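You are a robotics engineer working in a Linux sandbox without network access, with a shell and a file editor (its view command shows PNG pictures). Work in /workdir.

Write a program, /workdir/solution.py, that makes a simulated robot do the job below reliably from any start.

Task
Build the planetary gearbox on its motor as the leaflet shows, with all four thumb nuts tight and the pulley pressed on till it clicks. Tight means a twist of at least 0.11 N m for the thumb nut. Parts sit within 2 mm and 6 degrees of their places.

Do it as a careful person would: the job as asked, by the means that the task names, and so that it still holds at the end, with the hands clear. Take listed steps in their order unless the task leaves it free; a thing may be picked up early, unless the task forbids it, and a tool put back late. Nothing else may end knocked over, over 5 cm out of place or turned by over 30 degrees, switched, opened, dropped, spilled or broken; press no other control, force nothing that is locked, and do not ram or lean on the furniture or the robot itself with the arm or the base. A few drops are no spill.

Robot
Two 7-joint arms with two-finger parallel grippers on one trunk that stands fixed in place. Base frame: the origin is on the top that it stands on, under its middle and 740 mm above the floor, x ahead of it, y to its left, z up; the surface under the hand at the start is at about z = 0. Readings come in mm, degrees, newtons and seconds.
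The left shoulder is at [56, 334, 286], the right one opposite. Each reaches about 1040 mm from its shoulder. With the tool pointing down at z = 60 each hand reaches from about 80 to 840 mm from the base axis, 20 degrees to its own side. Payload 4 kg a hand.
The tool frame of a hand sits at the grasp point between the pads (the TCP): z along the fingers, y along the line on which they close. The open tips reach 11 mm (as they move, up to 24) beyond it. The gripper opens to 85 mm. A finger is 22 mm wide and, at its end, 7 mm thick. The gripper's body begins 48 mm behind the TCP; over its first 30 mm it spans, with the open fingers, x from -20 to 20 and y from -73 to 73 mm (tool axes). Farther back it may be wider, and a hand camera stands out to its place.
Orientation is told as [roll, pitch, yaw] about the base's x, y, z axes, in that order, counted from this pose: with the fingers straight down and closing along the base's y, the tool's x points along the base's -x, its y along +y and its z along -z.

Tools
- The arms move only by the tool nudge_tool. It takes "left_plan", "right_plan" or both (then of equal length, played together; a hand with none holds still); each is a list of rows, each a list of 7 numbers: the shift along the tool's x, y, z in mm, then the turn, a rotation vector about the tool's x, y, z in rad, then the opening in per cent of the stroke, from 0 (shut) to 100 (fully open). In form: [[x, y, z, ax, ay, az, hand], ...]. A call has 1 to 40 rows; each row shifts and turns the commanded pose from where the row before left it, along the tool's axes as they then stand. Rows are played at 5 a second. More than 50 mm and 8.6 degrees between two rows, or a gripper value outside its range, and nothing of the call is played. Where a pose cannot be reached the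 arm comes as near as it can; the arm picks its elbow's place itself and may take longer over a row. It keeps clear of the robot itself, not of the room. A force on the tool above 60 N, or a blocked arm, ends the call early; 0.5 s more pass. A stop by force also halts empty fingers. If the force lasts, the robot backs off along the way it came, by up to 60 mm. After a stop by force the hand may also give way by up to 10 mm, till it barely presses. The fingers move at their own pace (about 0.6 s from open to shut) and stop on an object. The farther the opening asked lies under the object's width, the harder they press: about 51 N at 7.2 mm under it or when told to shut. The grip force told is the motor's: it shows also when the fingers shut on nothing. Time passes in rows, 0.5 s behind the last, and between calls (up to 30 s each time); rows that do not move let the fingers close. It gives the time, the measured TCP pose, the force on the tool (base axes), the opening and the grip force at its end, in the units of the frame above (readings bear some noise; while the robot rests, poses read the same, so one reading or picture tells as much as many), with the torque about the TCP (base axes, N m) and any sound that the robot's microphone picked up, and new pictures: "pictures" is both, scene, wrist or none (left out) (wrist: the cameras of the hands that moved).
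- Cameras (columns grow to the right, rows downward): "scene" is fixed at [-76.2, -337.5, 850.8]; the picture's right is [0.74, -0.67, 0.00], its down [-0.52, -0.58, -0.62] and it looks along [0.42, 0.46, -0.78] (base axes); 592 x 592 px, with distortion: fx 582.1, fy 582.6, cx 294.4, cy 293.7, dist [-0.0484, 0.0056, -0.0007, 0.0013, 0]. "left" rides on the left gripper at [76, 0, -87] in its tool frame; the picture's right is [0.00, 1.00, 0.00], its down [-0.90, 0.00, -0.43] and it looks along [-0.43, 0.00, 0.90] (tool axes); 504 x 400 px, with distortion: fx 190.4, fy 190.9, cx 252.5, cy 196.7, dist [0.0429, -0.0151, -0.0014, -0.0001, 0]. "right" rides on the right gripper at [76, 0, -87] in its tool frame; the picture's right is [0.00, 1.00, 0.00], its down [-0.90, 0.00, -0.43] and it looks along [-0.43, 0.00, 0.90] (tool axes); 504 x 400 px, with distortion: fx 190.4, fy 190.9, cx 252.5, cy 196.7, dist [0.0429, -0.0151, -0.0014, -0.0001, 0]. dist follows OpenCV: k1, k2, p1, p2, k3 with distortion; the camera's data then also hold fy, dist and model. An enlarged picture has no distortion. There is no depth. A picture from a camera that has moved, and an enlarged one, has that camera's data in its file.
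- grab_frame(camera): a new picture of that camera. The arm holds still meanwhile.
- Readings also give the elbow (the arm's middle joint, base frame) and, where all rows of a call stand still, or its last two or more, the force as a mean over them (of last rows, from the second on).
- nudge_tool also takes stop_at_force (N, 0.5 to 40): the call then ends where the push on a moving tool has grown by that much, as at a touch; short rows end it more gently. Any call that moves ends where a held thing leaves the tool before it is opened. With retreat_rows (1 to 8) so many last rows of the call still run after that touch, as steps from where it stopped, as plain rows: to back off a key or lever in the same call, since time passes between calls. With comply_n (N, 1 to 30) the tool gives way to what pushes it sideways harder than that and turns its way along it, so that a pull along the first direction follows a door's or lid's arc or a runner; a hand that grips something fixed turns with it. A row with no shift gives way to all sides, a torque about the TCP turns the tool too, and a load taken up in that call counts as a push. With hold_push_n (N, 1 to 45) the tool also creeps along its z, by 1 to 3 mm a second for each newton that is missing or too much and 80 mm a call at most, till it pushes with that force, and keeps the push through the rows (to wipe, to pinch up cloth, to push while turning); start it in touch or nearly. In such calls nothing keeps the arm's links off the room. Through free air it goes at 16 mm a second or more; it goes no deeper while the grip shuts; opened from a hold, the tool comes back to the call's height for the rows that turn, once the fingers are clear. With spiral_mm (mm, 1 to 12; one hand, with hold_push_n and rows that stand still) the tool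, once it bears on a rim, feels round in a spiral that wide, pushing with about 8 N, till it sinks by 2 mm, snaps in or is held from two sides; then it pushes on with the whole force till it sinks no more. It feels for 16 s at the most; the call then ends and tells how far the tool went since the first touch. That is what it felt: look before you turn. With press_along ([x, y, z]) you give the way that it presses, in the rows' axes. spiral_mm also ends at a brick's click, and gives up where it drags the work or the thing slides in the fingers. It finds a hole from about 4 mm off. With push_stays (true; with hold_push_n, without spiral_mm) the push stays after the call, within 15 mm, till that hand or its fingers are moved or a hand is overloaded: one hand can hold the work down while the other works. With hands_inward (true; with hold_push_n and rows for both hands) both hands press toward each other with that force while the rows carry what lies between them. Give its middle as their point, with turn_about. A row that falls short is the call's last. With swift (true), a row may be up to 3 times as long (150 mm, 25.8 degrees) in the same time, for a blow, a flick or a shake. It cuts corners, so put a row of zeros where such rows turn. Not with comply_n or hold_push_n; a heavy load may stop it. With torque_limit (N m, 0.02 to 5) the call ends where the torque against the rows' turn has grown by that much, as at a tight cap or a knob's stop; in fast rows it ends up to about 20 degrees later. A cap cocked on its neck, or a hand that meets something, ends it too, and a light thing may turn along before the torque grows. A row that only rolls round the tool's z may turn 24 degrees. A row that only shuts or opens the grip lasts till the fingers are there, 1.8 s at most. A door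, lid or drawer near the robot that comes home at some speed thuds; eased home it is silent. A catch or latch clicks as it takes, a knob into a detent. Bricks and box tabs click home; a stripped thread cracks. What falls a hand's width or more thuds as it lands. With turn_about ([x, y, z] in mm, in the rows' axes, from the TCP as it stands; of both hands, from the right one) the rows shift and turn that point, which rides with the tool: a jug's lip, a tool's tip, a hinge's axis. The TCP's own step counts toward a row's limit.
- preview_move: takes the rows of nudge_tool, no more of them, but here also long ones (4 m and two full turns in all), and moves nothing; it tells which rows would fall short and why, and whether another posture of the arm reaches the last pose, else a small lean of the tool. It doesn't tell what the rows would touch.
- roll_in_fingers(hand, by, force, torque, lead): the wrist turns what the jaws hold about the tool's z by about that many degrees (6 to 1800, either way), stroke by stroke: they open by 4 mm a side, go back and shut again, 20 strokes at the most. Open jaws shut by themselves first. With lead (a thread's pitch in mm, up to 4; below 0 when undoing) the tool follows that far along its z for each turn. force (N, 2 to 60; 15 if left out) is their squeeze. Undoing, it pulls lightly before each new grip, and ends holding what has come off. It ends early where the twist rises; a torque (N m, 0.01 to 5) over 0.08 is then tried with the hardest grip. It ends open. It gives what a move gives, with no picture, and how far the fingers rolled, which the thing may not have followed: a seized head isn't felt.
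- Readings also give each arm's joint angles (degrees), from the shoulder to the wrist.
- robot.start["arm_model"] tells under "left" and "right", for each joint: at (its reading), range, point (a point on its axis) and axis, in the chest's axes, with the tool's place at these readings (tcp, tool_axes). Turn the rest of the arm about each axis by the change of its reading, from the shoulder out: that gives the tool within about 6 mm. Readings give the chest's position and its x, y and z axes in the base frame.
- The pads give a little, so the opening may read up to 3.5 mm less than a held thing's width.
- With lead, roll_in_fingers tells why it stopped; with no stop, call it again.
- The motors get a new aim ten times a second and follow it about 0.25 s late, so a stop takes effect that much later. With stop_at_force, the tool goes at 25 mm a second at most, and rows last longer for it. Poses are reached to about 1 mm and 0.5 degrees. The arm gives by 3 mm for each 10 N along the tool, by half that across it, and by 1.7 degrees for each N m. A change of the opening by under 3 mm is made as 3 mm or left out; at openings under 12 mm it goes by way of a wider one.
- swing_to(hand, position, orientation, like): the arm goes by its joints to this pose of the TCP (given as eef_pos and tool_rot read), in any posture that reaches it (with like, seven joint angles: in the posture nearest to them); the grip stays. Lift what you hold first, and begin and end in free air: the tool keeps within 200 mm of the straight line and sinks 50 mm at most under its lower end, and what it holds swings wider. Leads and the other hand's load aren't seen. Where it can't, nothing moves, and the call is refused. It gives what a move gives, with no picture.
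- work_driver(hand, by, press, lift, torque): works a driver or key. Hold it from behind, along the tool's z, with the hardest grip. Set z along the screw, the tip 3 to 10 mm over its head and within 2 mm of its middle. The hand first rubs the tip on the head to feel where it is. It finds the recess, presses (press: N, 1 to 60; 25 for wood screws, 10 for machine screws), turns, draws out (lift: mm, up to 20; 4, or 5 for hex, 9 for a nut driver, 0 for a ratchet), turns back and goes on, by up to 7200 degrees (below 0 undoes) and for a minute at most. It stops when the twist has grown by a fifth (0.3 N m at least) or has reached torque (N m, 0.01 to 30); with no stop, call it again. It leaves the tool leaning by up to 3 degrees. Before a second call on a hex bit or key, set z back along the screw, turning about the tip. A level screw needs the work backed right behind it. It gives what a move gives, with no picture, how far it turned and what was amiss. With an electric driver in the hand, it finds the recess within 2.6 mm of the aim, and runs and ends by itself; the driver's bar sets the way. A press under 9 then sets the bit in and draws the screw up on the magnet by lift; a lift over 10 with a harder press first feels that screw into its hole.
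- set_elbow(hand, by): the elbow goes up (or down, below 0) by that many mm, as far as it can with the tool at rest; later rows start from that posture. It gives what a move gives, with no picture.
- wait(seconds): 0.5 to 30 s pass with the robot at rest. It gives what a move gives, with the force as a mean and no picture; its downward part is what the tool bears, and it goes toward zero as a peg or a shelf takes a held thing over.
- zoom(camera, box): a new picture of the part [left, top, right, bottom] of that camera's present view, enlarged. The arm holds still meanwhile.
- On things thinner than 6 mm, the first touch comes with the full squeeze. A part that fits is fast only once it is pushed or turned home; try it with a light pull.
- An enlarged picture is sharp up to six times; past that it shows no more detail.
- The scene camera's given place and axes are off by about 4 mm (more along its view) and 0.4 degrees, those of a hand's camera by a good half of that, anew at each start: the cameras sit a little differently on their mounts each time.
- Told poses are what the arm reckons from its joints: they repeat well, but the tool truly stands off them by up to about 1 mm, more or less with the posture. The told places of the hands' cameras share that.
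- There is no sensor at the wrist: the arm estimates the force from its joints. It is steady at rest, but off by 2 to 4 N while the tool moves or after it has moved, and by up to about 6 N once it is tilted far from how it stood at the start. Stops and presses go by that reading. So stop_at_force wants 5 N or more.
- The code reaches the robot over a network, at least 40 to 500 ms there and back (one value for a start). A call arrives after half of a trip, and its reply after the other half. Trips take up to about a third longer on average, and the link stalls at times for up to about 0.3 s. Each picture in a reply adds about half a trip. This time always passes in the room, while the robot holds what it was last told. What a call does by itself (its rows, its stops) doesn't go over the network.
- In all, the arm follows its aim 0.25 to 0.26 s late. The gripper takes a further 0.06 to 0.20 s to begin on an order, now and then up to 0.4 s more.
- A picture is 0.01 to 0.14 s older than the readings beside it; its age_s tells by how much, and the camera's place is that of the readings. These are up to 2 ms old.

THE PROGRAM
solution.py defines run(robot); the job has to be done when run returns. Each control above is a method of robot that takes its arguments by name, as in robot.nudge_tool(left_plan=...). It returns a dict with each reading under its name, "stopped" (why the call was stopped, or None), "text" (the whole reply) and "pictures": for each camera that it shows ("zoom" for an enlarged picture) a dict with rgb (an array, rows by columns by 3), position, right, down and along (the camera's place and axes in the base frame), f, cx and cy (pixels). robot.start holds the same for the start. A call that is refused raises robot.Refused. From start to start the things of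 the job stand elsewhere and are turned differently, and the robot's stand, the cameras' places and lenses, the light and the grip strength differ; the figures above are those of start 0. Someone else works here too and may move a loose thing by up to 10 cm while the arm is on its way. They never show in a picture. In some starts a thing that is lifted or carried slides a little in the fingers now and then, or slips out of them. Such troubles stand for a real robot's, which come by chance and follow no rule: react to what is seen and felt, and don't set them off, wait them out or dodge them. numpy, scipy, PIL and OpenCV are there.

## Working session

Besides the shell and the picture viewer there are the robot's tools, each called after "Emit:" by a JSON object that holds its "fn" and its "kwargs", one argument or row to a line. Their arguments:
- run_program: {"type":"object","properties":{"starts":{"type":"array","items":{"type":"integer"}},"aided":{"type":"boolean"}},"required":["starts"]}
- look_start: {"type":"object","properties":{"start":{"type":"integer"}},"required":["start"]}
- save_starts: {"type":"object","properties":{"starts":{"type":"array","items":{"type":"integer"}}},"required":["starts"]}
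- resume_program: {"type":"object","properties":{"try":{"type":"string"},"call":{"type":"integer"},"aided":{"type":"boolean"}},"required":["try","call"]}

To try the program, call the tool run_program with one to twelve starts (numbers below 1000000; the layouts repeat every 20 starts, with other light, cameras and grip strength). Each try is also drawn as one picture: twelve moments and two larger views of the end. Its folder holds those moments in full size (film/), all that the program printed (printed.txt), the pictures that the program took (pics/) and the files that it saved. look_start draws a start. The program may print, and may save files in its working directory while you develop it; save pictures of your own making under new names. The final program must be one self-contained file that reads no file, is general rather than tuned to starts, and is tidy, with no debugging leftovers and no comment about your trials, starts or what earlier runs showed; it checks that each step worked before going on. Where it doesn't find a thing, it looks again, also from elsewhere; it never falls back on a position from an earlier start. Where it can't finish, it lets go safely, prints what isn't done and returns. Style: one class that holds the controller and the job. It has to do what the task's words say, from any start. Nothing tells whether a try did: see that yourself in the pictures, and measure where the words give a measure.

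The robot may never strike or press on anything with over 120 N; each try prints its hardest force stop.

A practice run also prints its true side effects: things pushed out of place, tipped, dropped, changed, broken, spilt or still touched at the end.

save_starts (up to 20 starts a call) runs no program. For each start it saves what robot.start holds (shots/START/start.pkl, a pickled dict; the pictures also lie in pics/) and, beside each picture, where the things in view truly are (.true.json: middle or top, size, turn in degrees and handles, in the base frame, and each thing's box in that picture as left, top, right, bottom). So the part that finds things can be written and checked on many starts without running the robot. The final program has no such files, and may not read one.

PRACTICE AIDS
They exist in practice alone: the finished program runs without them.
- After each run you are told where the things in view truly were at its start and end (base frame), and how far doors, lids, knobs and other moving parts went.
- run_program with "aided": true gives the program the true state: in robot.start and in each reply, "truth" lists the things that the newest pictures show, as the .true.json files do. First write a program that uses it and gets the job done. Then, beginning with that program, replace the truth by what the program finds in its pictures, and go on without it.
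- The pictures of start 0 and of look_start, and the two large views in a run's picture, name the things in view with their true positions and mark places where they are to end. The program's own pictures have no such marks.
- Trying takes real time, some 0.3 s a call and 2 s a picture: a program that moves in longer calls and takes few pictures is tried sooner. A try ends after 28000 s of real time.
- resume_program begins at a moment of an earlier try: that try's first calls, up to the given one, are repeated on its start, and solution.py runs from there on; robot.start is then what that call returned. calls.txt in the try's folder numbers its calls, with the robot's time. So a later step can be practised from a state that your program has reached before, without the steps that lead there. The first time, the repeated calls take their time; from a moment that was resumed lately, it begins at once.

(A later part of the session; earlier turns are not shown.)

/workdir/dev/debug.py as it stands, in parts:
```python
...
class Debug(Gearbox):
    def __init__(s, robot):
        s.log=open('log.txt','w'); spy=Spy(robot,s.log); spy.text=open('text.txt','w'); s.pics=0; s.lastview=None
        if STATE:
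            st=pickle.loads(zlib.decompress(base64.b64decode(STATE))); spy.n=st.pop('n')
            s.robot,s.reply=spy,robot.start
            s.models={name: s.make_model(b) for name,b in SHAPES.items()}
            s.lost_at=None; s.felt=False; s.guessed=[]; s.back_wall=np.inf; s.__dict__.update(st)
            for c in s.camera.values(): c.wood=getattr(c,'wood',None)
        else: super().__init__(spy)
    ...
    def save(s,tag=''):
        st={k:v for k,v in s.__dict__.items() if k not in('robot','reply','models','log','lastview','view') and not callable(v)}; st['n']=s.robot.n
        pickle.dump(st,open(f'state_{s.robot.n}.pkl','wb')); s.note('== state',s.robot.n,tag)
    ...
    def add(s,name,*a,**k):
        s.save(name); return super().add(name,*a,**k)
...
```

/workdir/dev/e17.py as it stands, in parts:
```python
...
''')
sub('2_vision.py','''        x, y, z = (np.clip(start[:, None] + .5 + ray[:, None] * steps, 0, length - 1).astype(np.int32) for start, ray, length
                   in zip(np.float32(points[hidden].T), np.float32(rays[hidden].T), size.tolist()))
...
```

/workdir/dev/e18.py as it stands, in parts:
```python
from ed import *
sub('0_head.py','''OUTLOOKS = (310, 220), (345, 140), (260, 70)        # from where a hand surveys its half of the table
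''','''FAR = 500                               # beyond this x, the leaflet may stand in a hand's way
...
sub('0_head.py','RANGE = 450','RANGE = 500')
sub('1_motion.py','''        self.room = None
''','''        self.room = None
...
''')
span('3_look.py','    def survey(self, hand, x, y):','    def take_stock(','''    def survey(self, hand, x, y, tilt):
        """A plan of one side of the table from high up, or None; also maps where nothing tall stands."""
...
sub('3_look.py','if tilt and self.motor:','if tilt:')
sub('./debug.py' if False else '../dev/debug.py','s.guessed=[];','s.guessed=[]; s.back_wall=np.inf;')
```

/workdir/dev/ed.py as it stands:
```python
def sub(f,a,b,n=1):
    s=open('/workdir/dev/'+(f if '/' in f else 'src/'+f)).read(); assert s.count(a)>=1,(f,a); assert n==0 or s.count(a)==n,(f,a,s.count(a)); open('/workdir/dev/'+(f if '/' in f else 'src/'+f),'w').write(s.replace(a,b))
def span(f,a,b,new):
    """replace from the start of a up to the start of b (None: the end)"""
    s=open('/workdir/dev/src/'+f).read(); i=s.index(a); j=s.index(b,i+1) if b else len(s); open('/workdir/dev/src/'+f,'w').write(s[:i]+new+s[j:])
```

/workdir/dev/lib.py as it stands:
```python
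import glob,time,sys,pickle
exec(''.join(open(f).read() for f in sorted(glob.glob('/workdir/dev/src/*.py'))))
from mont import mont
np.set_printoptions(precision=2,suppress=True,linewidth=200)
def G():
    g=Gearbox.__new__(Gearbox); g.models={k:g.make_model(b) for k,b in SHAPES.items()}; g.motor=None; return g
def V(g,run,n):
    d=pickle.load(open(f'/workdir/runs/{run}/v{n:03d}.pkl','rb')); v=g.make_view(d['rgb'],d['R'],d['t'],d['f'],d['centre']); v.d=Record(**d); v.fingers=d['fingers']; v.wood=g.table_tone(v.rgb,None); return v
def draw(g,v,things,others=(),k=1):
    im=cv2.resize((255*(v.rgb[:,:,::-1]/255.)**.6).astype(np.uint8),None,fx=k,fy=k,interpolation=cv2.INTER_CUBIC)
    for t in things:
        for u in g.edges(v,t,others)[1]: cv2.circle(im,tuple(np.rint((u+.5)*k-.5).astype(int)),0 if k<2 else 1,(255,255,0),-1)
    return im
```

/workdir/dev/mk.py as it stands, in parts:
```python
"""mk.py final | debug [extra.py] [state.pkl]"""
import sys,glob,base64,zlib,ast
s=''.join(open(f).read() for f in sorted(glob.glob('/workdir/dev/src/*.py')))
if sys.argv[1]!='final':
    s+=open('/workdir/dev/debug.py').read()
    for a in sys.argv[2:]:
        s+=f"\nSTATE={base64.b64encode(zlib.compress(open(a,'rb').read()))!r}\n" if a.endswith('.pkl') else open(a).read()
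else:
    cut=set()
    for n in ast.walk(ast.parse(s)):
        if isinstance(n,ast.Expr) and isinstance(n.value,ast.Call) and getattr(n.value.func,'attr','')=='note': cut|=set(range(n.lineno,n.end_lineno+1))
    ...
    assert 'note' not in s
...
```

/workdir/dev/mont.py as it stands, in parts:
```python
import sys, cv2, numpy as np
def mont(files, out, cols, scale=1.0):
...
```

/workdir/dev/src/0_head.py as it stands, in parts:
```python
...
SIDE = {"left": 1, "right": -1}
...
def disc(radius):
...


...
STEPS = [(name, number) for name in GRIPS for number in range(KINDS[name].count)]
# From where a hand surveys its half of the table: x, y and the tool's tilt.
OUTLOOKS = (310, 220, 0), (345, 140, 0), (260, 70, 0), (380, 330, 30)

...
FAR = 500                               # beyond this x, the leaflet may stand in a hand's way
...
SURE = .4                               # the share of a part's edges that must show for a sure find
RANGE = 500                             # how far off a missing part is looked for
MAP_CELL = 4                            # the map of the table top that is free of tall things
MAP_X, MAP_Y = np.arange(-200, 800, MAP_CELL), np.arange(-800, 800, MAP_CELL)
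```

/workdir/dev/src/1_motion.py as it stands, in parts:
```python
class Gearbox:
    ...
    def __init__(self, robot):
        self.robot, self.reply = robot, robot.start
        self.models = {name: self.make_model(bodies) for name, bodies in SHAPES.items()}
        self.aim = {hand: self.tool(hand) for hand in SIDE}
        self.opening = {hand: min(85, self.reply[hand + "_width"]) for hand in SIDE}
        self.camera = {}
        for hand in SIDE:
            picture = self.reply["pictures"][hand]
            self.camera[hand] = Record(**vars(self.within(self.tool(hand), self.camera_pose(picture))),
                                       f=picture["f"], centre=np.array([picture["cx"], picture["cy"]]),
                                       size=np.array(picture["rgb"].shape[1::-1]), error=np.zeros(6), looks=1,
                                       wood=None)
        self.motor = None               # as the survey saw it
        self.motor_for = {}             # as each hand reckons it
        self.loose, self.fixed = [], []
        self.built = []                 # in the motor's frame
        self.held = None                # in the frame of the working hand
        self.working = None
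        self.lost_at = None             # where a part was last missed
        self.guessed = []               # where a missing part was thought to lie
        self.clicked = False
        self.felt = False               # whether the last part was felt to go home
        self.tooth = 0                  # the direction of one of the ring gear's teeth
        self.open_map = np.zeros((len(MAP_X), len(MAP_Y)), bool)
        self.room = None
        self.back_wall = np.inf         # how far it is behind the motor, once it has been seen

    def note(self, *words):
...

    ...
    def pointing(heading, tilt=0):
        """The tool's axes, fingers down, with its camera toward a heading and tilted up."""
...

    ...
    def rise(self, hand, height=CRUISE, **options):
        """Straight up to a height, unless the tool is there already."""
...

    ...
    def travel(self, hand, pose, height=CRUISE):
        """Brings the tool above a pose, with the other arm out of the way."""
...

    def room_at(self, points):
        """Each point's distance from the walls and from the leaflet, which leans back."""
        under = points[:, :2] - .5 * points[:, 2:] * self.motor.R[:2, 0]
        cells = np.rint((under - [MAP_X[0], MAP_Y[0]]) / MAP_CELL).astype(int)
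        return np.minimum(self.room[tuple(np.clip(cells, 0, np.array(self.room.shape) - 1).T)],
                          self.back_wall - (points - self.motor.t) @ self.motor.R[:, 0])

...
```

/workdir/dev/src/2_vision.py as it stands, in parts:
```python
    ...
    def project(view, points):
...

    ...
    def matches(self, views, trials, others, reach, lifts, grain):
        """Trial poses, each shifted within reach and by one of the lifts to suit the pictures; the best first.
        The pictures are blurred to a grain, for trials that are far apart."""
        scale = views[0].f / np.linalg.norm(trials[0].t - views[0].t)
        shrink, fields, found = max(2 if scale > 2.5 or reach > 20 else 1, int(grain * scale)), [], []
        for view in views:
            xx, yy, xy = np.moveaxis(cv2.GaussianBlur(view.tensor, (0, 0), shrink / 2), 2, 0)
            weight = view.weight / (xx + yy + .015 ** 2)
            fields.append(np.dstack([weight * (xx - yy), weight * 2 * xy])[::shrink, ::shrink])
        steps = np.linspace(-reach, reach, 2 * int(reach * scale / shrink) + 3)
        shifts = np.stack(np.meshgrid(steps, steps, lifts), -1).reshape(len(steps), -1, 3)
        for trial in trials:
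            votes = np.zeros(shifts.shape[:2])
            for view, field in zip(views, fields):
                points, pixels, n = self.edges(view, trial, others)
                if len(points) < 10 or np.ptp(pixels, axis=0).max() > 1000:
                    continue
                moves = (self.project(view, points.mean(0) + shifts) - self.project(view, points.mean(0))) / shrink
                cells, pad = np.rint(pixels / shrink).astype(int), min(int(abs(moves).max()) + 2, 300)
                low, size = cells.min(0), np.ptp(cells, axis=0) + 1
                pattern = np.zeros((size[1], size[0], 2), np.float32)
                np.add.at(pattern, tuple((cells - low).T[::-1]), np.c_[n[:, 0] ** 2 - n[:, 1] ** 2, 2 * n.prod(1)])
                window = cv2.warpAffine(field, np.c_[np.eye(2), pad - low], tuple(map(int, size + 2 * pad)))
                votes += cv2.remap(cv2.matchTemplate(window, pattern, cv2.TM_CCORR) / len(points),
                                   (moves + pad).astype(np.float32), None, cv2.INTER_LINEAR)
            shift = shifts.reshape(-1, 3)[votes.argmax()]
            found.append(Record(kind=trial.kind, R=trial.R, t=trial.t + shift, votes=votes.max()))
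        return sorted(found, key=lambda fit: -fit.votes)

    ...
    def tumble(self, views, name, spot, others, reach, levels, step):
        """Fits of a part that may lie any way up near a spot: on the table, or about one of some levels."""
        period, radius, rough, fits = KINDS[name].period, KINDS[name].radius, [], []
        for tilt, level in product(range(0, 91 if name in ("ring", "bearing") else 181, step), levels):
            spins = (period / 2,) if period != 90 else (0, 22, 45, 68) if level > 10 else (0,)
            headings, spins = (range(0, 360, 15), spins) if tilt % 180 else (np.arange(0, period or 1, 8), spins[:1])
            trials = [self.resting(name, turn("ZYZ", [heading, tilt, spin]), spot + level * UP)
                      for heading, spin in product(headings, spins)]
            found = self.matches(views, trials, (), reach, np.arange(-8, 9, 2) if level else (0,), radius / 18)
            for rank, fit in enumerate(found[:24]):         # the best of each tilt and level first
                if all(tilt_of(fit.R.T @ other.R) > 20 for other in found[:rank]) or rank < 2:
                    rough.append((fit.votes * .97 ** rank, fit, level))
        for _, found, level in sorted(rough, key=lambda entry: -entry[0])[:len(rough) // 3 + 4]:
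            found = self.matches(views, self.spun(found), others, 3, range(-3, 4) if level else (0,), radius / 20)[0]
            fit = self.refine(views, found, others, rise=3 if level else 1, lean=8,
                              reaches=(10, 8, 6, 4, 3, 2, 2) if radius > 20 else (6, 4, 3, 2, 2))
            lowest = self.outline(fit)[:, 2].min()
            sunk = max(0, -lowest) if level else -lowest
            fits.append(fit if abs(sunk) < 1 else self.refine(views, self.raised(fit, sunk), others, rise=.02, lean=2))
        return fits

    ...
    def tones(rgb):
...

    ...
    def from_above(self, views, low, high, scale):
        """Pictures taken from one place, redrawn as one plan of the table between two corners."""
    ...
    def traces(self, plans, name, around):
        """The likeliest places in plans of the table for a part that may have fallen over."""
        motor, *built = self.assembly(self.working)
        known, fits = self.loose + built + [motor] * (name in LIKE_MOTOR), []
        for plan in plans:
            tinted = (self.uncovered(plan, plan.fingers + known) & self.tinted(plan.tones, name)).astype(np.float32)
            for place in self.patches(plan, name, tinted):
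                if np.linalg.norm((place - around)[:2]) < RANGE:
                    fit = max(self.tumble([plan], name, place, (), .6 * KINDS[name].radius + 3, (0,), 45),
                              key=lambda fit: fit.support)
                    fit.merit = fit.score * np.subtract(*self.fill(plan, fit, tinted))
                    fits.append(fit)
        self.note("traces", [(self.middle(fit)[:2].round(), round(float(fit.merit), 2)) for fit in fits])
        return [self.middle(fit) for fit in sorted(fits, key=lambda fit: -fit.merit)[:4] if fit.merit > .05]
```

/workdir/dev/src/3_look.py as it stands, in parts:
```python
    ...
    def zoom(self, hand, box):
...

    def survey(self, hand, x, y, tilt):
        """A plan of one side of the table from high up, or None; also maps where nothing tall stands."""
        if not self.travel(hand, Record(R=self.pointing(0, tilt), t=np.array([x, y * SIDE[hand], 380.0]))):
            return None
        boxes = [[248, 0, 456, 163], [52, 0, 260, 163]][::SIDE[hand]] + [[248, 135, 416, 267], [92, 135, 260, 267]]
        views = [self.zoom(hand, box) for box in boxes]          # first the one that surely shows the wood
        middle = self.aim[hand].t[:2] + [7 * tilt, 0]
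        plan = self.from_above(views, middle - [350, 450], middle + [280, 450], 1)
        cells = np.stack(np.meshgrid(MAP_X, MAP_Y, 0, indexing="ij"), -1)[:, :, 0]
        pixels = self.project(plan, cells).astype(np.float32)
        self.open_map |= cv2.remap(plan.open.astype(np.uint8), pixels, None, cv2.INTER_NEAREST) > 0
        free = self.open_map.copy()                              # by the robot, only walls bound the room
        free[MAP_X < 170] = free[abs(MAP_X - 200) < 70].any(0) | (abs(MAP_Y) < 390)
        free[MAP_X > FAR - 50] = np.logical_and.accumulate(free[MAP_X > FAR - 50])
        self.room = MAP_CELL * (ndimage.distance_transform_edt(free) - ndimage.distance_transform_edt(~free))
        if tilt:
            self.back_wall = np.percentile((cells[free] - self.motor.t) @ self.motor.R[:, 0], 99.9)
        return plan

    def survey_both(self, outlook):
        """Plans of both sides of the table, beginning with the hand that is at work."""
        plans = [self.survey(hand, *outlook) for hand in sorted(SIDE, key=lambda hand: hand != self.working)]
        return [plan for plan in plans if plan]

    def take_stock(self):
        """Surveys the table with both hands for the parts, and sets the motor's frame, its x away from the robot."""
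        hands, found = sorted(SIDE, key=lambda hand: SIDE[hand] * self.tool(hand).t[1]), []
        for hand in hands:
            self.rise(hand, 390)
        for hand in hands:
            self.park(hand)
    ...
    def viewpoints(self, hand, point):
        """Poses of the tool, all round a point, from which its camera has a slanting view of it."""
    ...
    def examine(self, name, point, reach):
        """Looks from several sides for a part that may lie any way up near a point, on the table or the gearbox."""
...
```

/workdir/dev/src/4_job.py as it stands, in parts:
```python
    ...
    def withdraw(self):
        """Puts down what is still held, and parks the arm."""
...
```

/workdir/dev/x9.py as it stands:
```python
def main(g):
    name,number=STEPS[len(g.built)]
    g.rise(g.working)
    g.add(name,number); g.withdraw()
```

View /workdir/dev/m.png

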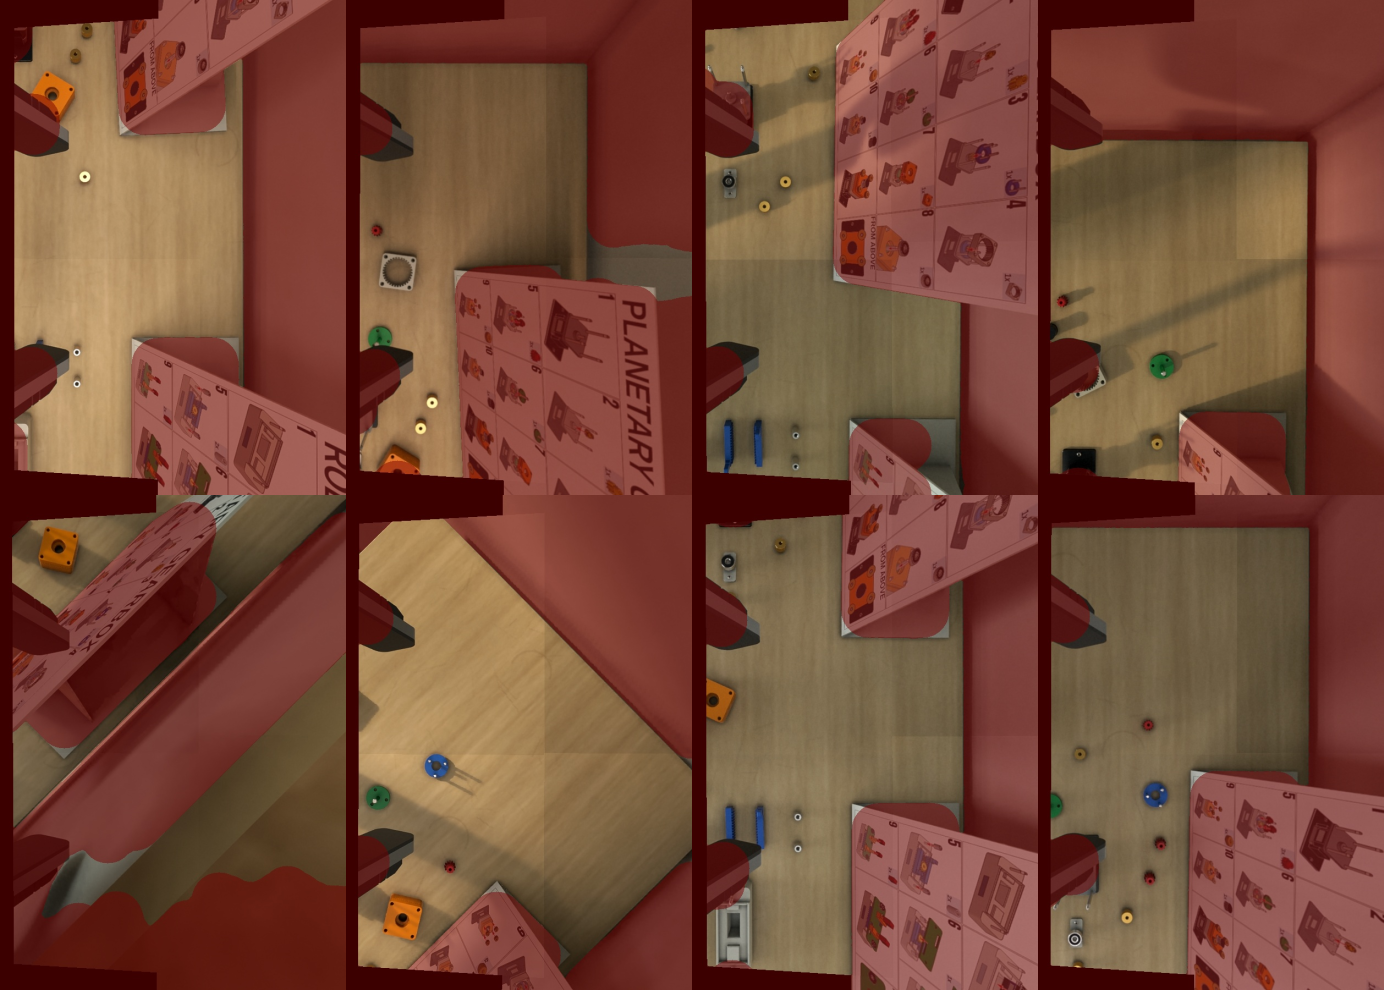

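```bash
cd /workdir/dev; cat > e19.py <<'EOF'
from ed import *
sub('0_head.py','(380, 330, 30)','(310, 220, 35)')
sub('0_head.py','''RANGE = 500''','''GAP = 16                                # between the table's back edge and the wall
RANGE = 500''')
span('3_look.py','    def survey(self, hand, x, y, tilt):','    def survey_both(','''    def survey(self, hand, x, y, tilt):
        """A plan of one side of the table from high up, or None."""
        if not self.travel(hand, Record(R=self.pointing(0, tilt), t=np.array([x, y * SIDE[hand], 380.0]))):
            return None
        boxes = [[248, 0, 456, 163], [52, 0, 260, 163]][::SIDE[hand]] + [[248, 135, 416, 267], [92, 135, 260, 267]]
        views = [self.zoom(hand, box) for box in boxes]          # first the one that surely shows the wood
        middle = self.aim[hand].t[:2] + [7 * tilt, 0]
        plan = self.from_above(views, middle - [350, 450], middle + [280, 450], 1)
        self.map_room(plan, far=tilt > 0)
        if tilt:
            plan.open = cv2.dilate(plan.open.astype(np.uint8), disc(GAP + 5)) > 0
        return plan

    def map_room(self, plan, far):
        """Adds a plan to the map of where nothing tall stands. One that reaches far also shows the back wall."""
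        cells = np.stack(np.meshgrid(MAP_X, MAP_Y, 0, indexing="ij"), -1)[:, :, 0]
        pixels = self.project(plan, cells).astype(np.float32)
        self.open_map |= cv2.remap(plan.open.astype(np.uint8), pixels, None, cv2.INTER_NEAREST) > 0
        free = self.open_map.copy()                              # by the robot, only walls bound the room
        free[MAP_X < 170] = free[abs(MAP_X - 200) < 70].any(0) | (abs(MAP_Y) < 390)
        free[MAP_X > FAR - 50] = np.logical_and.accumulate(free[MAP_X > FAR - 50])
        if self.motor:
            behind = (cells - self.motor.t) @ self.motor.R[:, 0]
            ends = (behind * free)[:, abs(MAP_Y) < 550].max(0)
            if far:
                self.back_wall = np.percentile(ends, 85) + GAP
            free |= behind > self.back_wall - GAP - 2 * MAP_CELL
        self.room = MAP_CELL * (ndimage.distance_transform_edt(free) - ndimage.distance_transform_edt(~free))

''')
EOF
python e19.py; sed -i 's/    g.note(.back.,g.back_wall,g.motor.t); print(.back.,g.back_wall,g.motor.t)/        print(g.back_wall)/' x12.py; cat > x12.py <<'EOF'
def main(g):
    g.take_stock()
    for k,hand in enumerate(sorted(SIDE, key=lambda hand: hand != g.working)):
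        plan=g.survey(hand,*OUTLOOKS[-1])
        im=plan.rgb[:,:,::-1].copy(); im[~plan.open]//=2; im[~plan.open,2]+=60
        cv2.imwrite(f'plan{k}.jpg',im); print('back',g.back_wall); g.save(f'far{k}')
EOF
python mk.py debug x12.py
```

```text
1725 lines
```

Emit:
{"fn": "run_program", "kwargs": {
  "starts": [56,49],
  "aided": true
}}

```text
start 56: the program ran to its end; ended at 67 s after 33 calls; force stops 0; side effects: none; picture: runs/041_start56/film.png
truly, at the start (base frame, mm): sun gear middle [123.0, -132.0, 9.0], turned 74.0 degrees; planet carrier middle [407.0, 286.0, 14.0], turned 171.0 degrees; ring gear middle [221.0, 409.0, 9.0], turned 52.0 degrees; planet gear middle [209.0, -25.0, 9.0], turned 111.0 degrees; planet gear middle [108.0, 179.0, 9.0], turned -156.0 degrees; planet gear middle [432.0, 102.0, 9.0], turned 29.0 degrees; output plate middle [301.0, 227.0, 17.0], turned 137.0 degrees; gearbox cover middle [348.0, 16.0, 12.0], turned 77.0 degrees; output bearing middle [138.0, -18.0, 15.0], turned -135.0 degrees; thumb nut middle [288.0, -87.0, 7.0], turned 36.0 degrees; thumb nut middle [86.0, -198.0, 7.0], turned 68.0 degrees; thumb nut middle [195.0, 281.0, 7.0], turned -16.0 degrees; thumb nut middle [226.0, -144.0, 7.0], turned -74.0 degrees; belt pulley middle [15.0, -169.0, 9.0], turned 77.0 degrees; leaflet middle [437.0, -141.0, 133.0], turned -135.0 degrees
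truly, at the end (base frame, mm): sun gear middle [123.0, -132.0, 9.0], turned 74.0 degrees; planet carrier middle [407.0, 286.0, 14.0], turned 171.0 degrees; ring gear middle [221.0, 409.0, 9.0], turned 52.0 degrees; planet gear middle [209.0, -25.0, 9.0], turned 111.0 degrees; planet gear middle [108.0, 179.0, 9.0], turned -156.0 degrees; planet gear middle [432.0, 102.0, 9.0], turned 29.0 degrees; output plate middle [301.0, 227.0, 17.0], turned 137.0 degrees; gearbox cover middle [348.0, 16.0, 12.0], turned 77.0 degrees; output bearing middle [138.0, -18.0, 15.0], turned -135.0 degrees; thumb nut middle [288.0, -87.0, 7.0], turned 36.0 degrees; thumb nut middle [86.0, -198.0, 7.0], turned 68.0 degrees; thumb nut middle [195.0, 281.0, 7.0], turned -16.0 degrees; thumb nut middle [226.0, -144.0, 7.0], turned -74.0 degrees; belt pulley middle [15.0, -169.0, 9.0], turned 77.0 degrees
back 486.0208156477782
back 486.0208156477782

start 49: the program ran to its end; ended at 55 s after 33 calls; force stops 0; side effects: none; picture: runs/041_start49/film.png
truly, at the start (base frame, mm): sun gear middle [372.0, 324.0, 9.0], turned 37.0 degrees; planet carrier middle [318.0, 463.0, 14.0], turned 53.0 degrees; ring gear middle [279.0, 286.0, 9.0], turned 17.0 degrees; planet gear middle [333.0, 373.0, 9.0], turned -164.0 degrees; planet gear middle [354.0, 223.0, 9.0], turned 112.0 degrees; planet gear middle [397.0, 202.0, 9.0], turned -62.0 degrees; output plate middle [389.0, 2.0, 17.0], turned -76.0 degrees; gearbox cover middle [374.0, -147.0, 12.0], turned -94.0 degrees; output bearing middle [260.0, -15.0, 15.0], turned -90.0 degrees; thumb nut middle [360.0, 78.0, 7.0], turned 126.0 degrees; thumb nut middle [205.0, 102.0, 7.0], turned -91.0 degrees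; thumb nut middle [362.0, -63.0, 7.0], turned 179.0 degrees; thumb nut middle [109.0, 143.0, 7.0], turned 13.0 degrees; belt pulley middle [200.0, 38.0, 9.0], turned -87.0 degrees; leaflet middle [561.0, 114.0, 133.0], turned -90.0 degrees
truly, at the end (base frame, mm): sun gear middle [372.0, 324.0, 9.0], turned 37.0 degrees; planet carrier middle [318.0, 463.0, 14.0], turned 53.0 degrees; ring gear middle [279.0, 286.0, 9.0], turned 17.0 degrees; planet gear middle [333.0, 373.0, 9.0], turned -164.0 degrees; planet gear middle [354.0, 223.0, 9.0], turned 112.0 degrees; planet gear middle [397.0, 202.0, 9.0], turned -62.0 degrees; output plate middle [389.0, 2.0, 17.0], turned -76.0 degrees; gearbox cover middle [374.0, -147.0, 12.0], turned -94.0 degrees; output bearing middle [260.0, -15.0, 15.0], turned -90.0 degrees; thumb nut middle [360.0, 78.0, 7.0], turned 126.0 degrees; thumb nut middle [205.0, 102.0, 7.0], turned -91.0 degrees; thumb nut middle [362.0, -63.0, 7.0], turned 179.0 degrees; thumb nut middle [109.0, 143.0, 7.0], turned 13.0 degrees; belt pulley middle [200.0, 38.0, 9.0], turned -87.0 degrees; leaflet middle [561.0, 114.0, 133.0], turned -90.0 degrees
back 421.9510776549851
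back 421.9510776549851
```

```bash
cd /workdir/dev; python mont.py m.png 4 .5 ../runs/041_start{56,49}/plan{0,1}.jpg; python mk.py debug x9.py ../runs/038_start31/state_452.pkl
```

```text
1725 lines
```

Emit:
{"fn": "resume_program", "kwargs": {
  "try": "038_start31",
  "call": 452,
  "aided": true
}}

```text
start 31: the program ran to its end; ended at 1340 s after 117 calls; force stops 0; side effects: none; picture: runs/042_start31/film.png
truly, at the start (base frame, mm): sun gear middle [221.0, 146.0, 9.0], turned -36.0 degrees; planet carrier middle [181.0, 24.0, 14.0], turned -106.0 degrees; ring gear middle [337.0, 290.0, 9.0], turned -98.0 degrees; planet gear middle [161.0, 353.0, 9.0], turned -17.0 degrees; planet gear middle [109.0, 216.0, 9.0], turned 19.0 degrees; planet gear middle [299.0, 363.0, 9.0], turned -89.0 degrees; output plate middle [304.0, 169.0, 17.0], turned 135.0 degrees; gearbox cover middle [338.0, -62.0, 12.0], turned -32.0 degrees; output bearing middle [260.0, -65.0, 15.0], turned -90.0 degrees; thumb nut middle [140.0, 109.0, 7.0], turned -136.0 degrees; thumb nut middle [394.0, -203.0, 7.0], turned -31.0 degrees; thumb nut middle [398.0, 59.0, 7.0], turned -53.0 degrees; thumb nut middle [378.0, 13.0, 7.0], turned -5.0 degrees; belt pulley middle [249.0, 294.0, 9.0], turned -110.0 degrees; leaflet middle [543.0, 87.0, 133.0], turned -87.0 degrees
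truly, at the end (base frame, mm): sun gear middle [270.0, 60.0, 65.0], turned -91.0 degrees; planet carrier middle [270.0, 60.0, 64.0], turned -94.0 degrees; ring gear middle [270.0, 60.0, 59.0], turned 0.0 degrees; planet gear middle [286.0, 58.0, 65.0], turned -21.0 degrees; planet gear middle [263.0, 74.0, 65.0], turned -7.0 degrees; planet gear middle [687.0, 482.0, 8.0], turned 17.0 degrees; output plate middle [304.0, 169.0, 17.0], turned 135.0 degrees; gearbox cover middle [338.0, -62.0, 12.0], turned -32.0 degrees; output bearing middle [260.0, -65.0, 15.0], turned -90.0 degrees; thumb nut middle [140.0, 109.0, 7.0], turned -136.0 degrees; thumb nut middle [394.0, -203.0, 7.0], turned -31.0 degrees; thumb nut middle [398.0, 59.0, 7.0], turned -53.0 degrees; thumb nut middle [378.0, 13.0, 7.0], turned -5.0 degrees; belt pulley middle [249.0, 294.0, 9.0], turned -110.0 degrees; leaflet middle [543.0, 87.0, 133.0], turned -87.0 degrees
RuntimeError: no planet is to be found
```

```bash
cd /workdir/dev; cp final_037.py ../solution.py; grep -v '^      #' ../runs/042_start31/log.txt | grep -v '^      true\|^  File\|^    ' | cut -c1-170 | tail -14; ls ../runs/042_start31 | grep '^v.*jpg' | tail -10 | tr '\n' ' '
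```

```text
measure carrier [-0.09 -0.12 50.01] -3.47 0.73
traces []
examine planet [313.52  57.17  10.  ] found [295.83  82.67  17.59] 43.90 71.80 0.25 0.07 [473, 477, 481]
examine planet [268.56 102.21  10.  ] found [244.87  81.55  12.32] 71.38 -179.66 0.33 0.04 [485, 489, 493]
examine planet [223.52  57.25  10.  ] found [243.38  60.7   24.92] 62.05 1.70 0.33 0.00 [497, 501, 505]
examine planet [268.48  12.21  10.  ] found [269.7   30.84  28.26] 61.11 90.36 0.42 0.00 [509, 513, 517]
examine planet [268.52  57.21  80.  ] found [269.18  58.87  97.1 ] 1.39 42.90 0.25 0.07 [521, 525, 529]
traces []
traces []
traces []
Traceback (most recent call last):
RuntimeError: no planet is to be found

== state 569 end
v555.jpg v556.jpg v558.jpg v559.jpg v560.jpg v561.jpg v566.jpg v567.jpg v568.jpg v569.jpg 
```

View /workdir/dev/m.png

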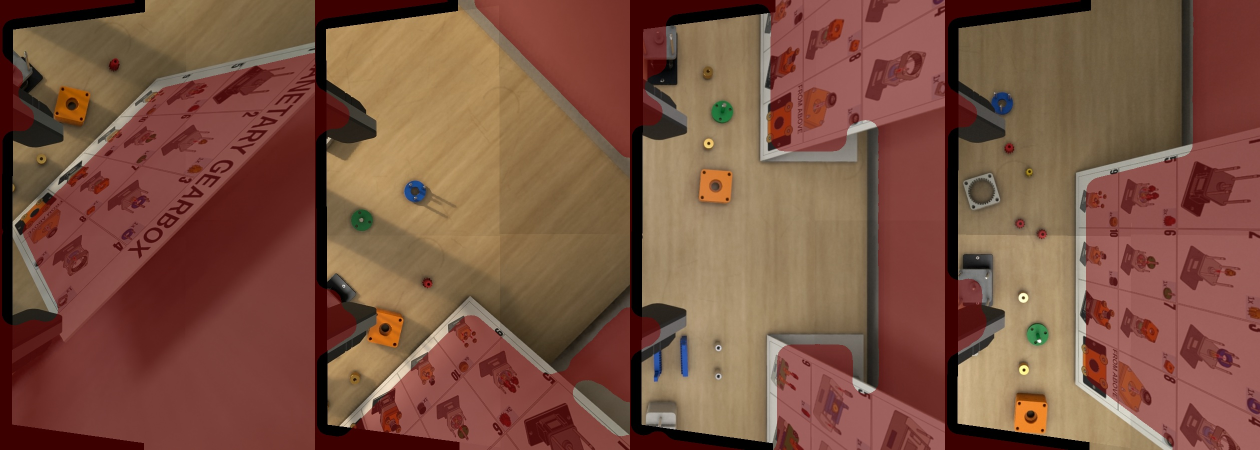

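```bash
cd /workdir/dev; cat > t27.py <<'EOF'
from lib import *
g=G(); ims=[]
for n in (558,559,560,561,566,567,568,569):
    v=V(g,'042_start31',n); p=g.project(v,np.array([687,482,8.]))
    h,w=v.rgb.shape[:2]
    if 0<p[0]<w and 0<p[1]<h:
        print(n,p,v.t,v.f); x,y=p.astype(int); c=v.rgb[max(0,y-50):y+50,max(0,x-70):x+70,::-1]
        print(g.tones(v.rgb[y-1:y+2,x-1:x+2]).reshape(-1,3).mean(0)-v.wood, v.wood)
        ims+= [v.rgb[:,:,::-1],cv2.resize(c,None,fx=4,fy=4,interpolation=cv2.INTER_CUBIC)]
mont(ims,'m.png',2)
EOF
python t27.py
```

```text
567 [259.34 230.91] [321.71 222.51 494.79] 473.7
[ 1.6  -0.15 -1.11] [0.14 0.17 4.51]
```

View /workdir/dev/m.png

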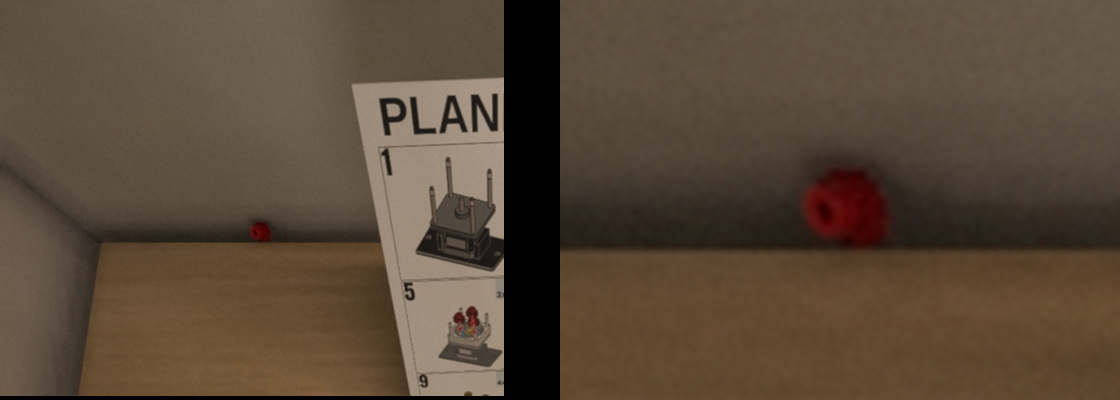

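```bash
cd /workdir/dev; cat > e20.py <<'EOF'
from ed import *
span('0_head.py','GAP = 16','MAP_CELL =','''DEPTH, GAP = 405, 21                    # how far the table top runs on behind the motor, and the wall behind that
RANGE = 450                             # how far to either side a missing part is looked for
''')
sub('1_motion.py','''        self.back_wall = np.inf         # how far it is behind the motor, once it has been seen
''','')
sub('1_motion.py','self.back_wall - (points','DEPTH + GAP - (points')
sub('2_vision.py','if np.linalg.norm((place - around)[:2]) < RANGE:','if abs((place - around) @ motor.R[:, 1]) < RANGE:')
sub('3_look.py','''        self.map_room(plan, far=tilt > 0)
        if tilt:
            plan.open = cv2.dilate(plan.open.astype(np.uint8), disc(GAP + 5)) > 0
''','''        self.map_room(plan)
        if tilt:                                                 # a part may have lodged in the gap at the wall
            plan.open = cv2.dilate(plan.open.astype(np.uint8), disc(GAP + 10)) > 0
''')
sub('3_look.py','''    def map_room(self, plan, far):
        """Adds a plan to the map of where nothing tall stands. One that reaches far also shows the back wall."""''','''    def map_room(self, plan):
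        """Adds a plan to the map of where nothing tall stands."""''')
span('3_look.py','''            behind = (cells''','        self.room = MAP_CELL','''            free |= (cells - self.motor.t) @ self.motor.R[:, 0] > DEPTH - MAP_CELL
''')
sub('../dev/debug.py',' s.back_wall=np.inf;','')
EOF
python e20.py && cat > x13.py <<'EOF'
def main(g):
    global OUTLOOKS
    name,number=STEPS[len(g.built)]
    g.rise(g.working)
    O=OUTLOOKS
    for point in g.traces(g.survey_both(O[-1]),name,g.motor.t):
        g.note('viewpoints',{h:len(g.viewpoints(h,point)) for h in SIDE}); g.save('traced')
        part=g.examine(name,point,15)
        if part: g.loose.append(part); break
    g.save('found')
    if part: g.add(name,number)
    g.withdraw()
EOF
python mk.py debug x13.py ../runs/038_start31/state_452.pkl
```

```text
1728 lines
```

Emit:
{"fn": "resume_program", "kwargs": {
  "try": "038_start31",
  "call": 452,
  "aided": true
}}

```text
start 31: the program ran to its end; ended at 1921 s after 314 calls; force stops 0; side effects: none; picture: runs/043_start31/film.png
truly, at the start (base frame, mm): sun gear middle [221.0, 146.0, 9.0], turned -36.0 degrees; planet carrier middle [181.0, 24.0, 14.0], turned -106.0 degrees; ring gear middle [337.0, 290.0, 9.0], turned -98.0 degrees; planet gear middle [161.0, 353.0, 9.0], turned -17.0 degrees; planet gear middle [109.0, 216.0, 9.0], turned 19.0 degrees; planet gear middle [299.0, 363.0, 9.0], turned -89.0 degrees; output plate middle [304.0, 169.0, 17.0], turned 135.0 degrees; gearbox cover middle [338.0, -62.0, 12.0], turned -32.0 degrees; output bearing middle [260.0, -65.0, 15.0], turned -90.0 degrees; thumb nut middle [140.0, 109.0, 7.0], turned -136.0 degrees; thumb nut middle [394.0, -203.0, 7.0], turned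 -31.0 degrees; thumb nut middle [398.0, 59.0, 7.0], turned -53.0 degrees; thumb nut middle [378.0, 13.0, 7.0], turned -5.0 degrees; belt pulley middle [249.0, 294.0, 9.0], turned -110.0 degrees; leaflet middle [543.0, 87.0, 133.0], turned -87.0 degrees
truly, at the end (base frame, mm): sun gear middle [270.0, 60.0, 65.0], turned -91.0 degrees; planet carrier middle [270.0, 60.0, 64.0], turned -94.0 degrees; ring gear middle [270.0, 60.0, 59.0], turned 0.0 degrees; planet gear middle [286.0, 58.0, 65.0], turned -21.0 degrees; planet gear middle [263.0, 74.0, 65.0], turned -7.0 degrees; planet gear middle [687.0, 482.0, 7.0], turned 13.0 degrees; output plate middle [304.0, 169.0, 17.0], turned 135.0 degrees; gearbox cover middle [338.0, -62.0, 12.0], turned -32.0 degrees; output bearing middle [260.0, -65.0, 15.0], turned -90.0 degrees; thumb nut middle [140.0, 109.0, 7.0], turned -136.0 degrees; thumb nut middle [394.0, -203.0, 7.0], turned -31.0 degrees; thumb nut middle [398.0, 59.0, 7.0], turned -53.0 degrees; thumb nut middle [378.0, 13.0, 7.0], turned -5.0 degrees; belt pulley middle [249.0, 294.0, 9.0], turned -110.0 degrees; leaflet middle [543.0, 87.0, 133.0], turned -87.0 degrees
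RuntimeError: the planet cannot be taken
```

```bash
cd /workdir/dev; cp final_037.py ../solution.py; d=$(ls -d ../runs/*_start31 | tail -1); echo $d; grep -v '^      #' $d/log.txt | grep -v '^   line' | cut -c1-190 | head -50
```

```text
../runs/043_start31
traces [(array([684., 478.]), 0.48)]
viewpoints {'left': 3, 'right': 0}
== state 465 traced
examine planet [684.36 478.33   9.82] found [684.62 481.9   12.36] 45.49 162.42 0.29 0.21 [472, 478, 484]
      true planet [687.0, 482.0, 8.0] yaw 17.00 tilt 45 [-9.0, 24.0]
== state 484 found
== state 484 planet
measure carrier [-0.05 -0.13 50.01] -3.76 0.71
plan planet [690.4  480.07   6.41] 45.49 left 0 -35 direct=False 2165.13 2172.63
sweep ('left', 5, -35, 'rescue') [392.74 431.25  29.86] 13.33 5.45 [ 0.  0. 30.]
rescue off [ 0.66 -0.48 -0.39]
traces []
traces []
examine planet [313.52  57.17  10.  ] found [300.63  81.81  27.44] 72.10 179.91 0.33 0.05 [518, 522, 526]
      true planet [286.0, 58.0, 65.0] yaw -21.00 tilt 0 [56.0, 73.0]
examine planet [268.56 102.21  10.  ] found [245.76  84.98  14.95] 71.36 -179.73 0.33 0.04 [530, 534, 538]
      true planet [263.0, 74.0, 65.0] yaw -7.00 tilt 0 [56.0, 73.0]
examine planet [223.52  57.25  10.  ] found [246.46  36.84  10.24] 101.51 17.22 0.16 0.01 [542, 546, 550]
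      true planet [263.0, 74.0, 65.0] yaw -7.00 tilt 0 [56.0, 73.0]
examine planet [268.48  12.21  10.  ] found [269.21  30.85  28.49] 60.40 90.10 0.39 0.00 [554, 558, 562]
      true planet [286.0, 58.0, 65.0] yaw -21.00 tilt 0 [56.0, 73.0]
examine planet [268.52  57.21  80.  ] found [284.95  57.19  85.91] 87.80 -62.60 0.24 0.08 [566, 570, 574]
      true planet [286.0, 58.0, 65.0] yaw -21.00 tilt 0 [56.0, 73.0]
traces []
traces []
traces [(array([682., 478.]), 0.51)]
examine planet [682.03 477.59  12.14] found [682.95 481.16  13.2 ] 44.45 150.28 0.34 0.25 [618, 624, 630]
      true planet [687.0, 482.0, 8.0] yaw 17.00 tilt 45 [-9.0, 24.0]
plan planet [688.12 478.21   7.14] 44.45 left 180 49 direct=False 1612.12 1620.62
sweep ('left', 6, -20, 'rescue') [396.82 423.62  35.1 ] 18.48 12.95 [ 0.  0. 30.]
rescue off [ 0.55 -0.34  0.22]
traces []
traces []
examine planet [313.52  57.17  10.  ] found [294.91  81.63  12.35] 31.42 61.71 0.24 0.06 [660, 664, 668]
      true planet [286.0, 58.0, 65.0] yaw -21.00 tilt 0 [56.0, 73.0]
examine planet [268.56 102.21  10.  ] found [245.35  85.38  13.32] 70.69 -179.37 0.32 0.04 [672, 676, 680]
      true planet [263.0, 74.0, 65.0] yaw -7.00 tilt 0 [56.0, 73.0]
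examine planet [223.52  57.25  10.  ] found [245.32  46.84   9.95] 92.57 -14.74 0.20 0.00 [684, 688, 692]
      true planet [263.0, 74.0, 65.0] yaw -7.00 tilt 0 [56.0, 73.0]
examine planet [268.48  12.21  10.  ] found [267.85  31.3   27.5 ] 61.36 89.94 0.39 0.00 [696, 700, 704]
      true planet [286.0, 58.0, 65.0] yaw -21.00 tilt 0 [56.0, 73.0]
examine planet [268.52  57.21  80.  ] found [269.35  59.4   97.09] 1.65 15.32 0.26 0.08 [708, 712, 716]
      true planet [286.0, 58.0, 65.0] yaw -21.00 tilt 0 [56.0, 73.0]
traces []
traces []
traces [(array([689., 483.]), 0.29)]
examine planet [689.27 482.9   12.74] found [683.92 481.26  12.74] 42.56 138.13 0.36 0.31 [760, 766]
      true planet [687.0, 482.0, 7.0] yaw 13.00 tilt 54 [-10.0, 24.0]
plan planet [688.2  477.42   6.47] 42.56 left 180 7 direct=False 264318.04 264323.54
Traceback (most recent call last):
```

```bash
cd /workdir/dev; cat > e21.py <<'EOF'
from ed import *
sub('2_vision.py','''            sunk = max(0, -lowest) if level else -lowest
''','''            sunk = -lowest if level == 0 or level > 0 > lowest else 0
''')
sub('3_look.py','''        for view in views:
            view.tint =''','''        if self.behind(point) > DEPTH:
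            levels = 0, -8
        for view in views:
            view.tint =''')
sub('1_motion.py','''    def room_at(self, points):''','''    def behind(self, points):
        """How far points lie behind the motor."""
        return (points - self.motor.t) @ self.motor.R[:, 0]

    def room_at(self, points):''')
sub('1_motion.py','DEPTH + GAP - (points - self.motor.t) @ self.motor.R[:, 0])','DEPTH + GAP - self.behind(points))')
sub('3_look.py','free |= (cells - self.motor.t) @ self.motor.R[:, 0] > DEPTH','free |= self.behind(cells) > DEPTH')
EOF
python e21.py && python mk.py debug x13.py ../runs/038_start31/state_452.pkl
```

```text
1734 lines
```

Emit:
{"fn": "resume_program", "kwargs": {
  "try": "038_start31",
  "call": 452,
  "aided": true
}}

```text
start 31: the program ran to its end; ended at 1298 s after 108 calls; force stops 0; side effects: none; picture: runs/044_start31/film.png
truly, at the start (base frame, mm): sun gear middle [221.0, 146.0, 9.0], turned -36.0 degrees; planet carrier middle [181.0, 24.0, 14.0], turned -106.0 degrees; ring gear middle [337.0, 290.0, 9.0], turned -98.0 degrees; planet gear middle [161.0, 353.0, 9.0], turned -17.0 degrees; planet gear middle [109.0, 216.0, 9.0], turned 19.0 degrees; planet gear middle [299.0, 363.0, 9.0], turned -89.0 degrees; output plate middle [304.0, 169.0, 17.0], turned 135.0 degrees; gearbox cover middle [338.0, -62.0, 12.0], turned -32.0 degrees; output bearing middle [260.0, -65.0, 15.0], turned -90.0 degrees; thumb nut middle [140.0, 109.0, 7.0], turned -136.0 degrees; thumb nut middle [394.0, -203.0, 7.0], turned -31.0 degrees; thumb nut middle [398.0, 59.0, 7.0], turned -53.0 degrees; thumb nut middle [378.0, 13.0, 7.0], turned -5.0 degrees; belt pulley middle [249.0, 294.0, 9.0], turned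 -110.0 degrees; leaflet middle [543.0, 87.0, 133.0], turned -87.0 degrees
truly, at the end (base frame, mm): sun gear middle [270.0, 60.0, 65.0], turned -104.0 degrees; planet carrier middle [270.0, 60.0, 64.0], turned -97.0 degrees; ring gear middle [270.0, 60.0, 59.0], turned 0.0 degrees; planet gear middle [286.0, 58.0, 65.0], turned -17.0 degrees; planet gear middle [264.0, 74.0, 65.0], turned -4.0 degrees; planet gear middle [261.0, 47.0, 65.0], turned 120.0 degrees; output plate middle [304.0, 169.0, 17.0], turned 135.0 degrees; gearbox cover middle [338.0, -62.0, 12.0], turned -32.0 degrees; output bearing middle [260.0, -65.0, 15.0], turned -90.0 degrees; thumb nut middle [140.0, 109.0, 7.0], turned -136.0 degrees; thumb nut middle [394.0, -203.0, 7.0], turned -31.0 degrees; thumb nut middle [398.0, 59.0, 7.0], turned -53.0 degrees; thumb nut middle [378.0, 13.0, 7.0], turned -5.0 degrees; belt pulley middle [249.0, 294.0, 9.0], turned -110.0 degrees
```

```bash
cd /workdir/dev; cp final_037.py ../solution.py; d=$(ls -d ../runs/*_start31 | tail -1); echo $d; grep -v '^      #' $d/log.txt | grep -v '^   line\|10.  \] found\|80.  \] found\|65.0\] yaw' | cut -c1-170 | head -40
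```

```text
../runs/044_start31
traces [(array([684., 478.]), 0.47)]
viewpoints {'left': 3, 'right': 0}
== state 465 traced
examine planet [684.37 478.34   9.81] found [685.57 480.51   8.31] 44.87 151.51 0.62 0.49 [472, 478, 484]
      true planet [687.0, 482.0, 8.0] yaw 17.00 tilt 45 [-9.0, 24.0]
== state 484 found
== state 484 planet
measure carrier [-0.08 -0.15 50.01] -3.61 0.73
plan planet [690.84 477.65   2.28] 44.87 left 180 49 direct=False 5388.87 5397.37
sweep ('left', 5, -35, 'rescue') [396.21 429.99  28.28] 13.60 7.99 [ 0.  0. 30.]
rescue off [0.27 0.38 0.15]
grip 12.70
released 9.31 [399.44 331.44   2.89]
traces [(array([400., 331.]), 0.42)]
examine planet [399.77 331.21   8.34] found [400.17 331.23   8.74] 0.32 43.46 0.57 0.47 [511, 515, 519]
      true planet [401.0, 332.0, 9.0] yaw -107.00 tilt 0 [0.0, 17.0]
plan planet [400.15 331.28   0.24] 0.00 left 320.00 0 direct=True 0.00 0.12
check planet [399.9  331.44   0.23] 43.60 0.65 0.71
      true planet [401.0, 332.0, 9.0] yaw -107.00 tilt 0 [0.0, 17.0]
check planet [400.11 331.29   0.23] 43.40 0.61 0.83
      true planet [401.0, 332.0, 9.0] yaw -107.00 tilt 0 [0.0, 17.0]
take planet off [0.48 0.14 0.07]
grip 12.70 36.50
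hold planet moved [-0.28 -0.06  0.04] tilt 0.12 spin -0.13 0.72
      true in hand [ 1.46 -0.79  0.48] tilt 0 yaw -0.26 w 12.70
hold planet moved [ 1.87 -0.07  0.05] tilt 0.23 spin -1.78 0.55
      true in hand [-1.21 -0.6   2.23] tilt 0 yaw 0.62 w 12.70
   lower (0, 0, 0) 69.53 [0.4, -2.0, 1.7] None
   lower (0, 0, 0) 58.73 [-2.6, -1.8, 14.8] None
measure carrier [ 0.21 -0.18 50.02] -6.96 0.56
   fits [(57.0, 0.63), (57.4, 0.63), (60.8, 0.4), (64.8, 0.39), (81.9, 0.37)]
inspect planet [-0.06 -0.39  1.42] 1.46 0.91 0.63 False
   press 60.67 -0.90 None [ 0.3 -0.2] [-0.14  0.69]
   press 55.77 6.30 None [0.1 0. ] [ 0.36 -0.01]
   press 55.57 17.60 None [-1.2  2.3] [ 0.56 -0.11]
   press 55.47 22.50 None [-1.8  3.3] [ 0.56 -0.31]
measure carrier [ 0.2  -0.15 50.02] -6.59 0.55
   fits [(57.0, 0.64), (57.3, 0.65), (59.5, 0.34), (81.7, 0.35), (82.6, 0.35)]
inspect planet [-0.04 -0.39  1.3 ] 1.31 0.18 0.65 True
== state 560 end
```

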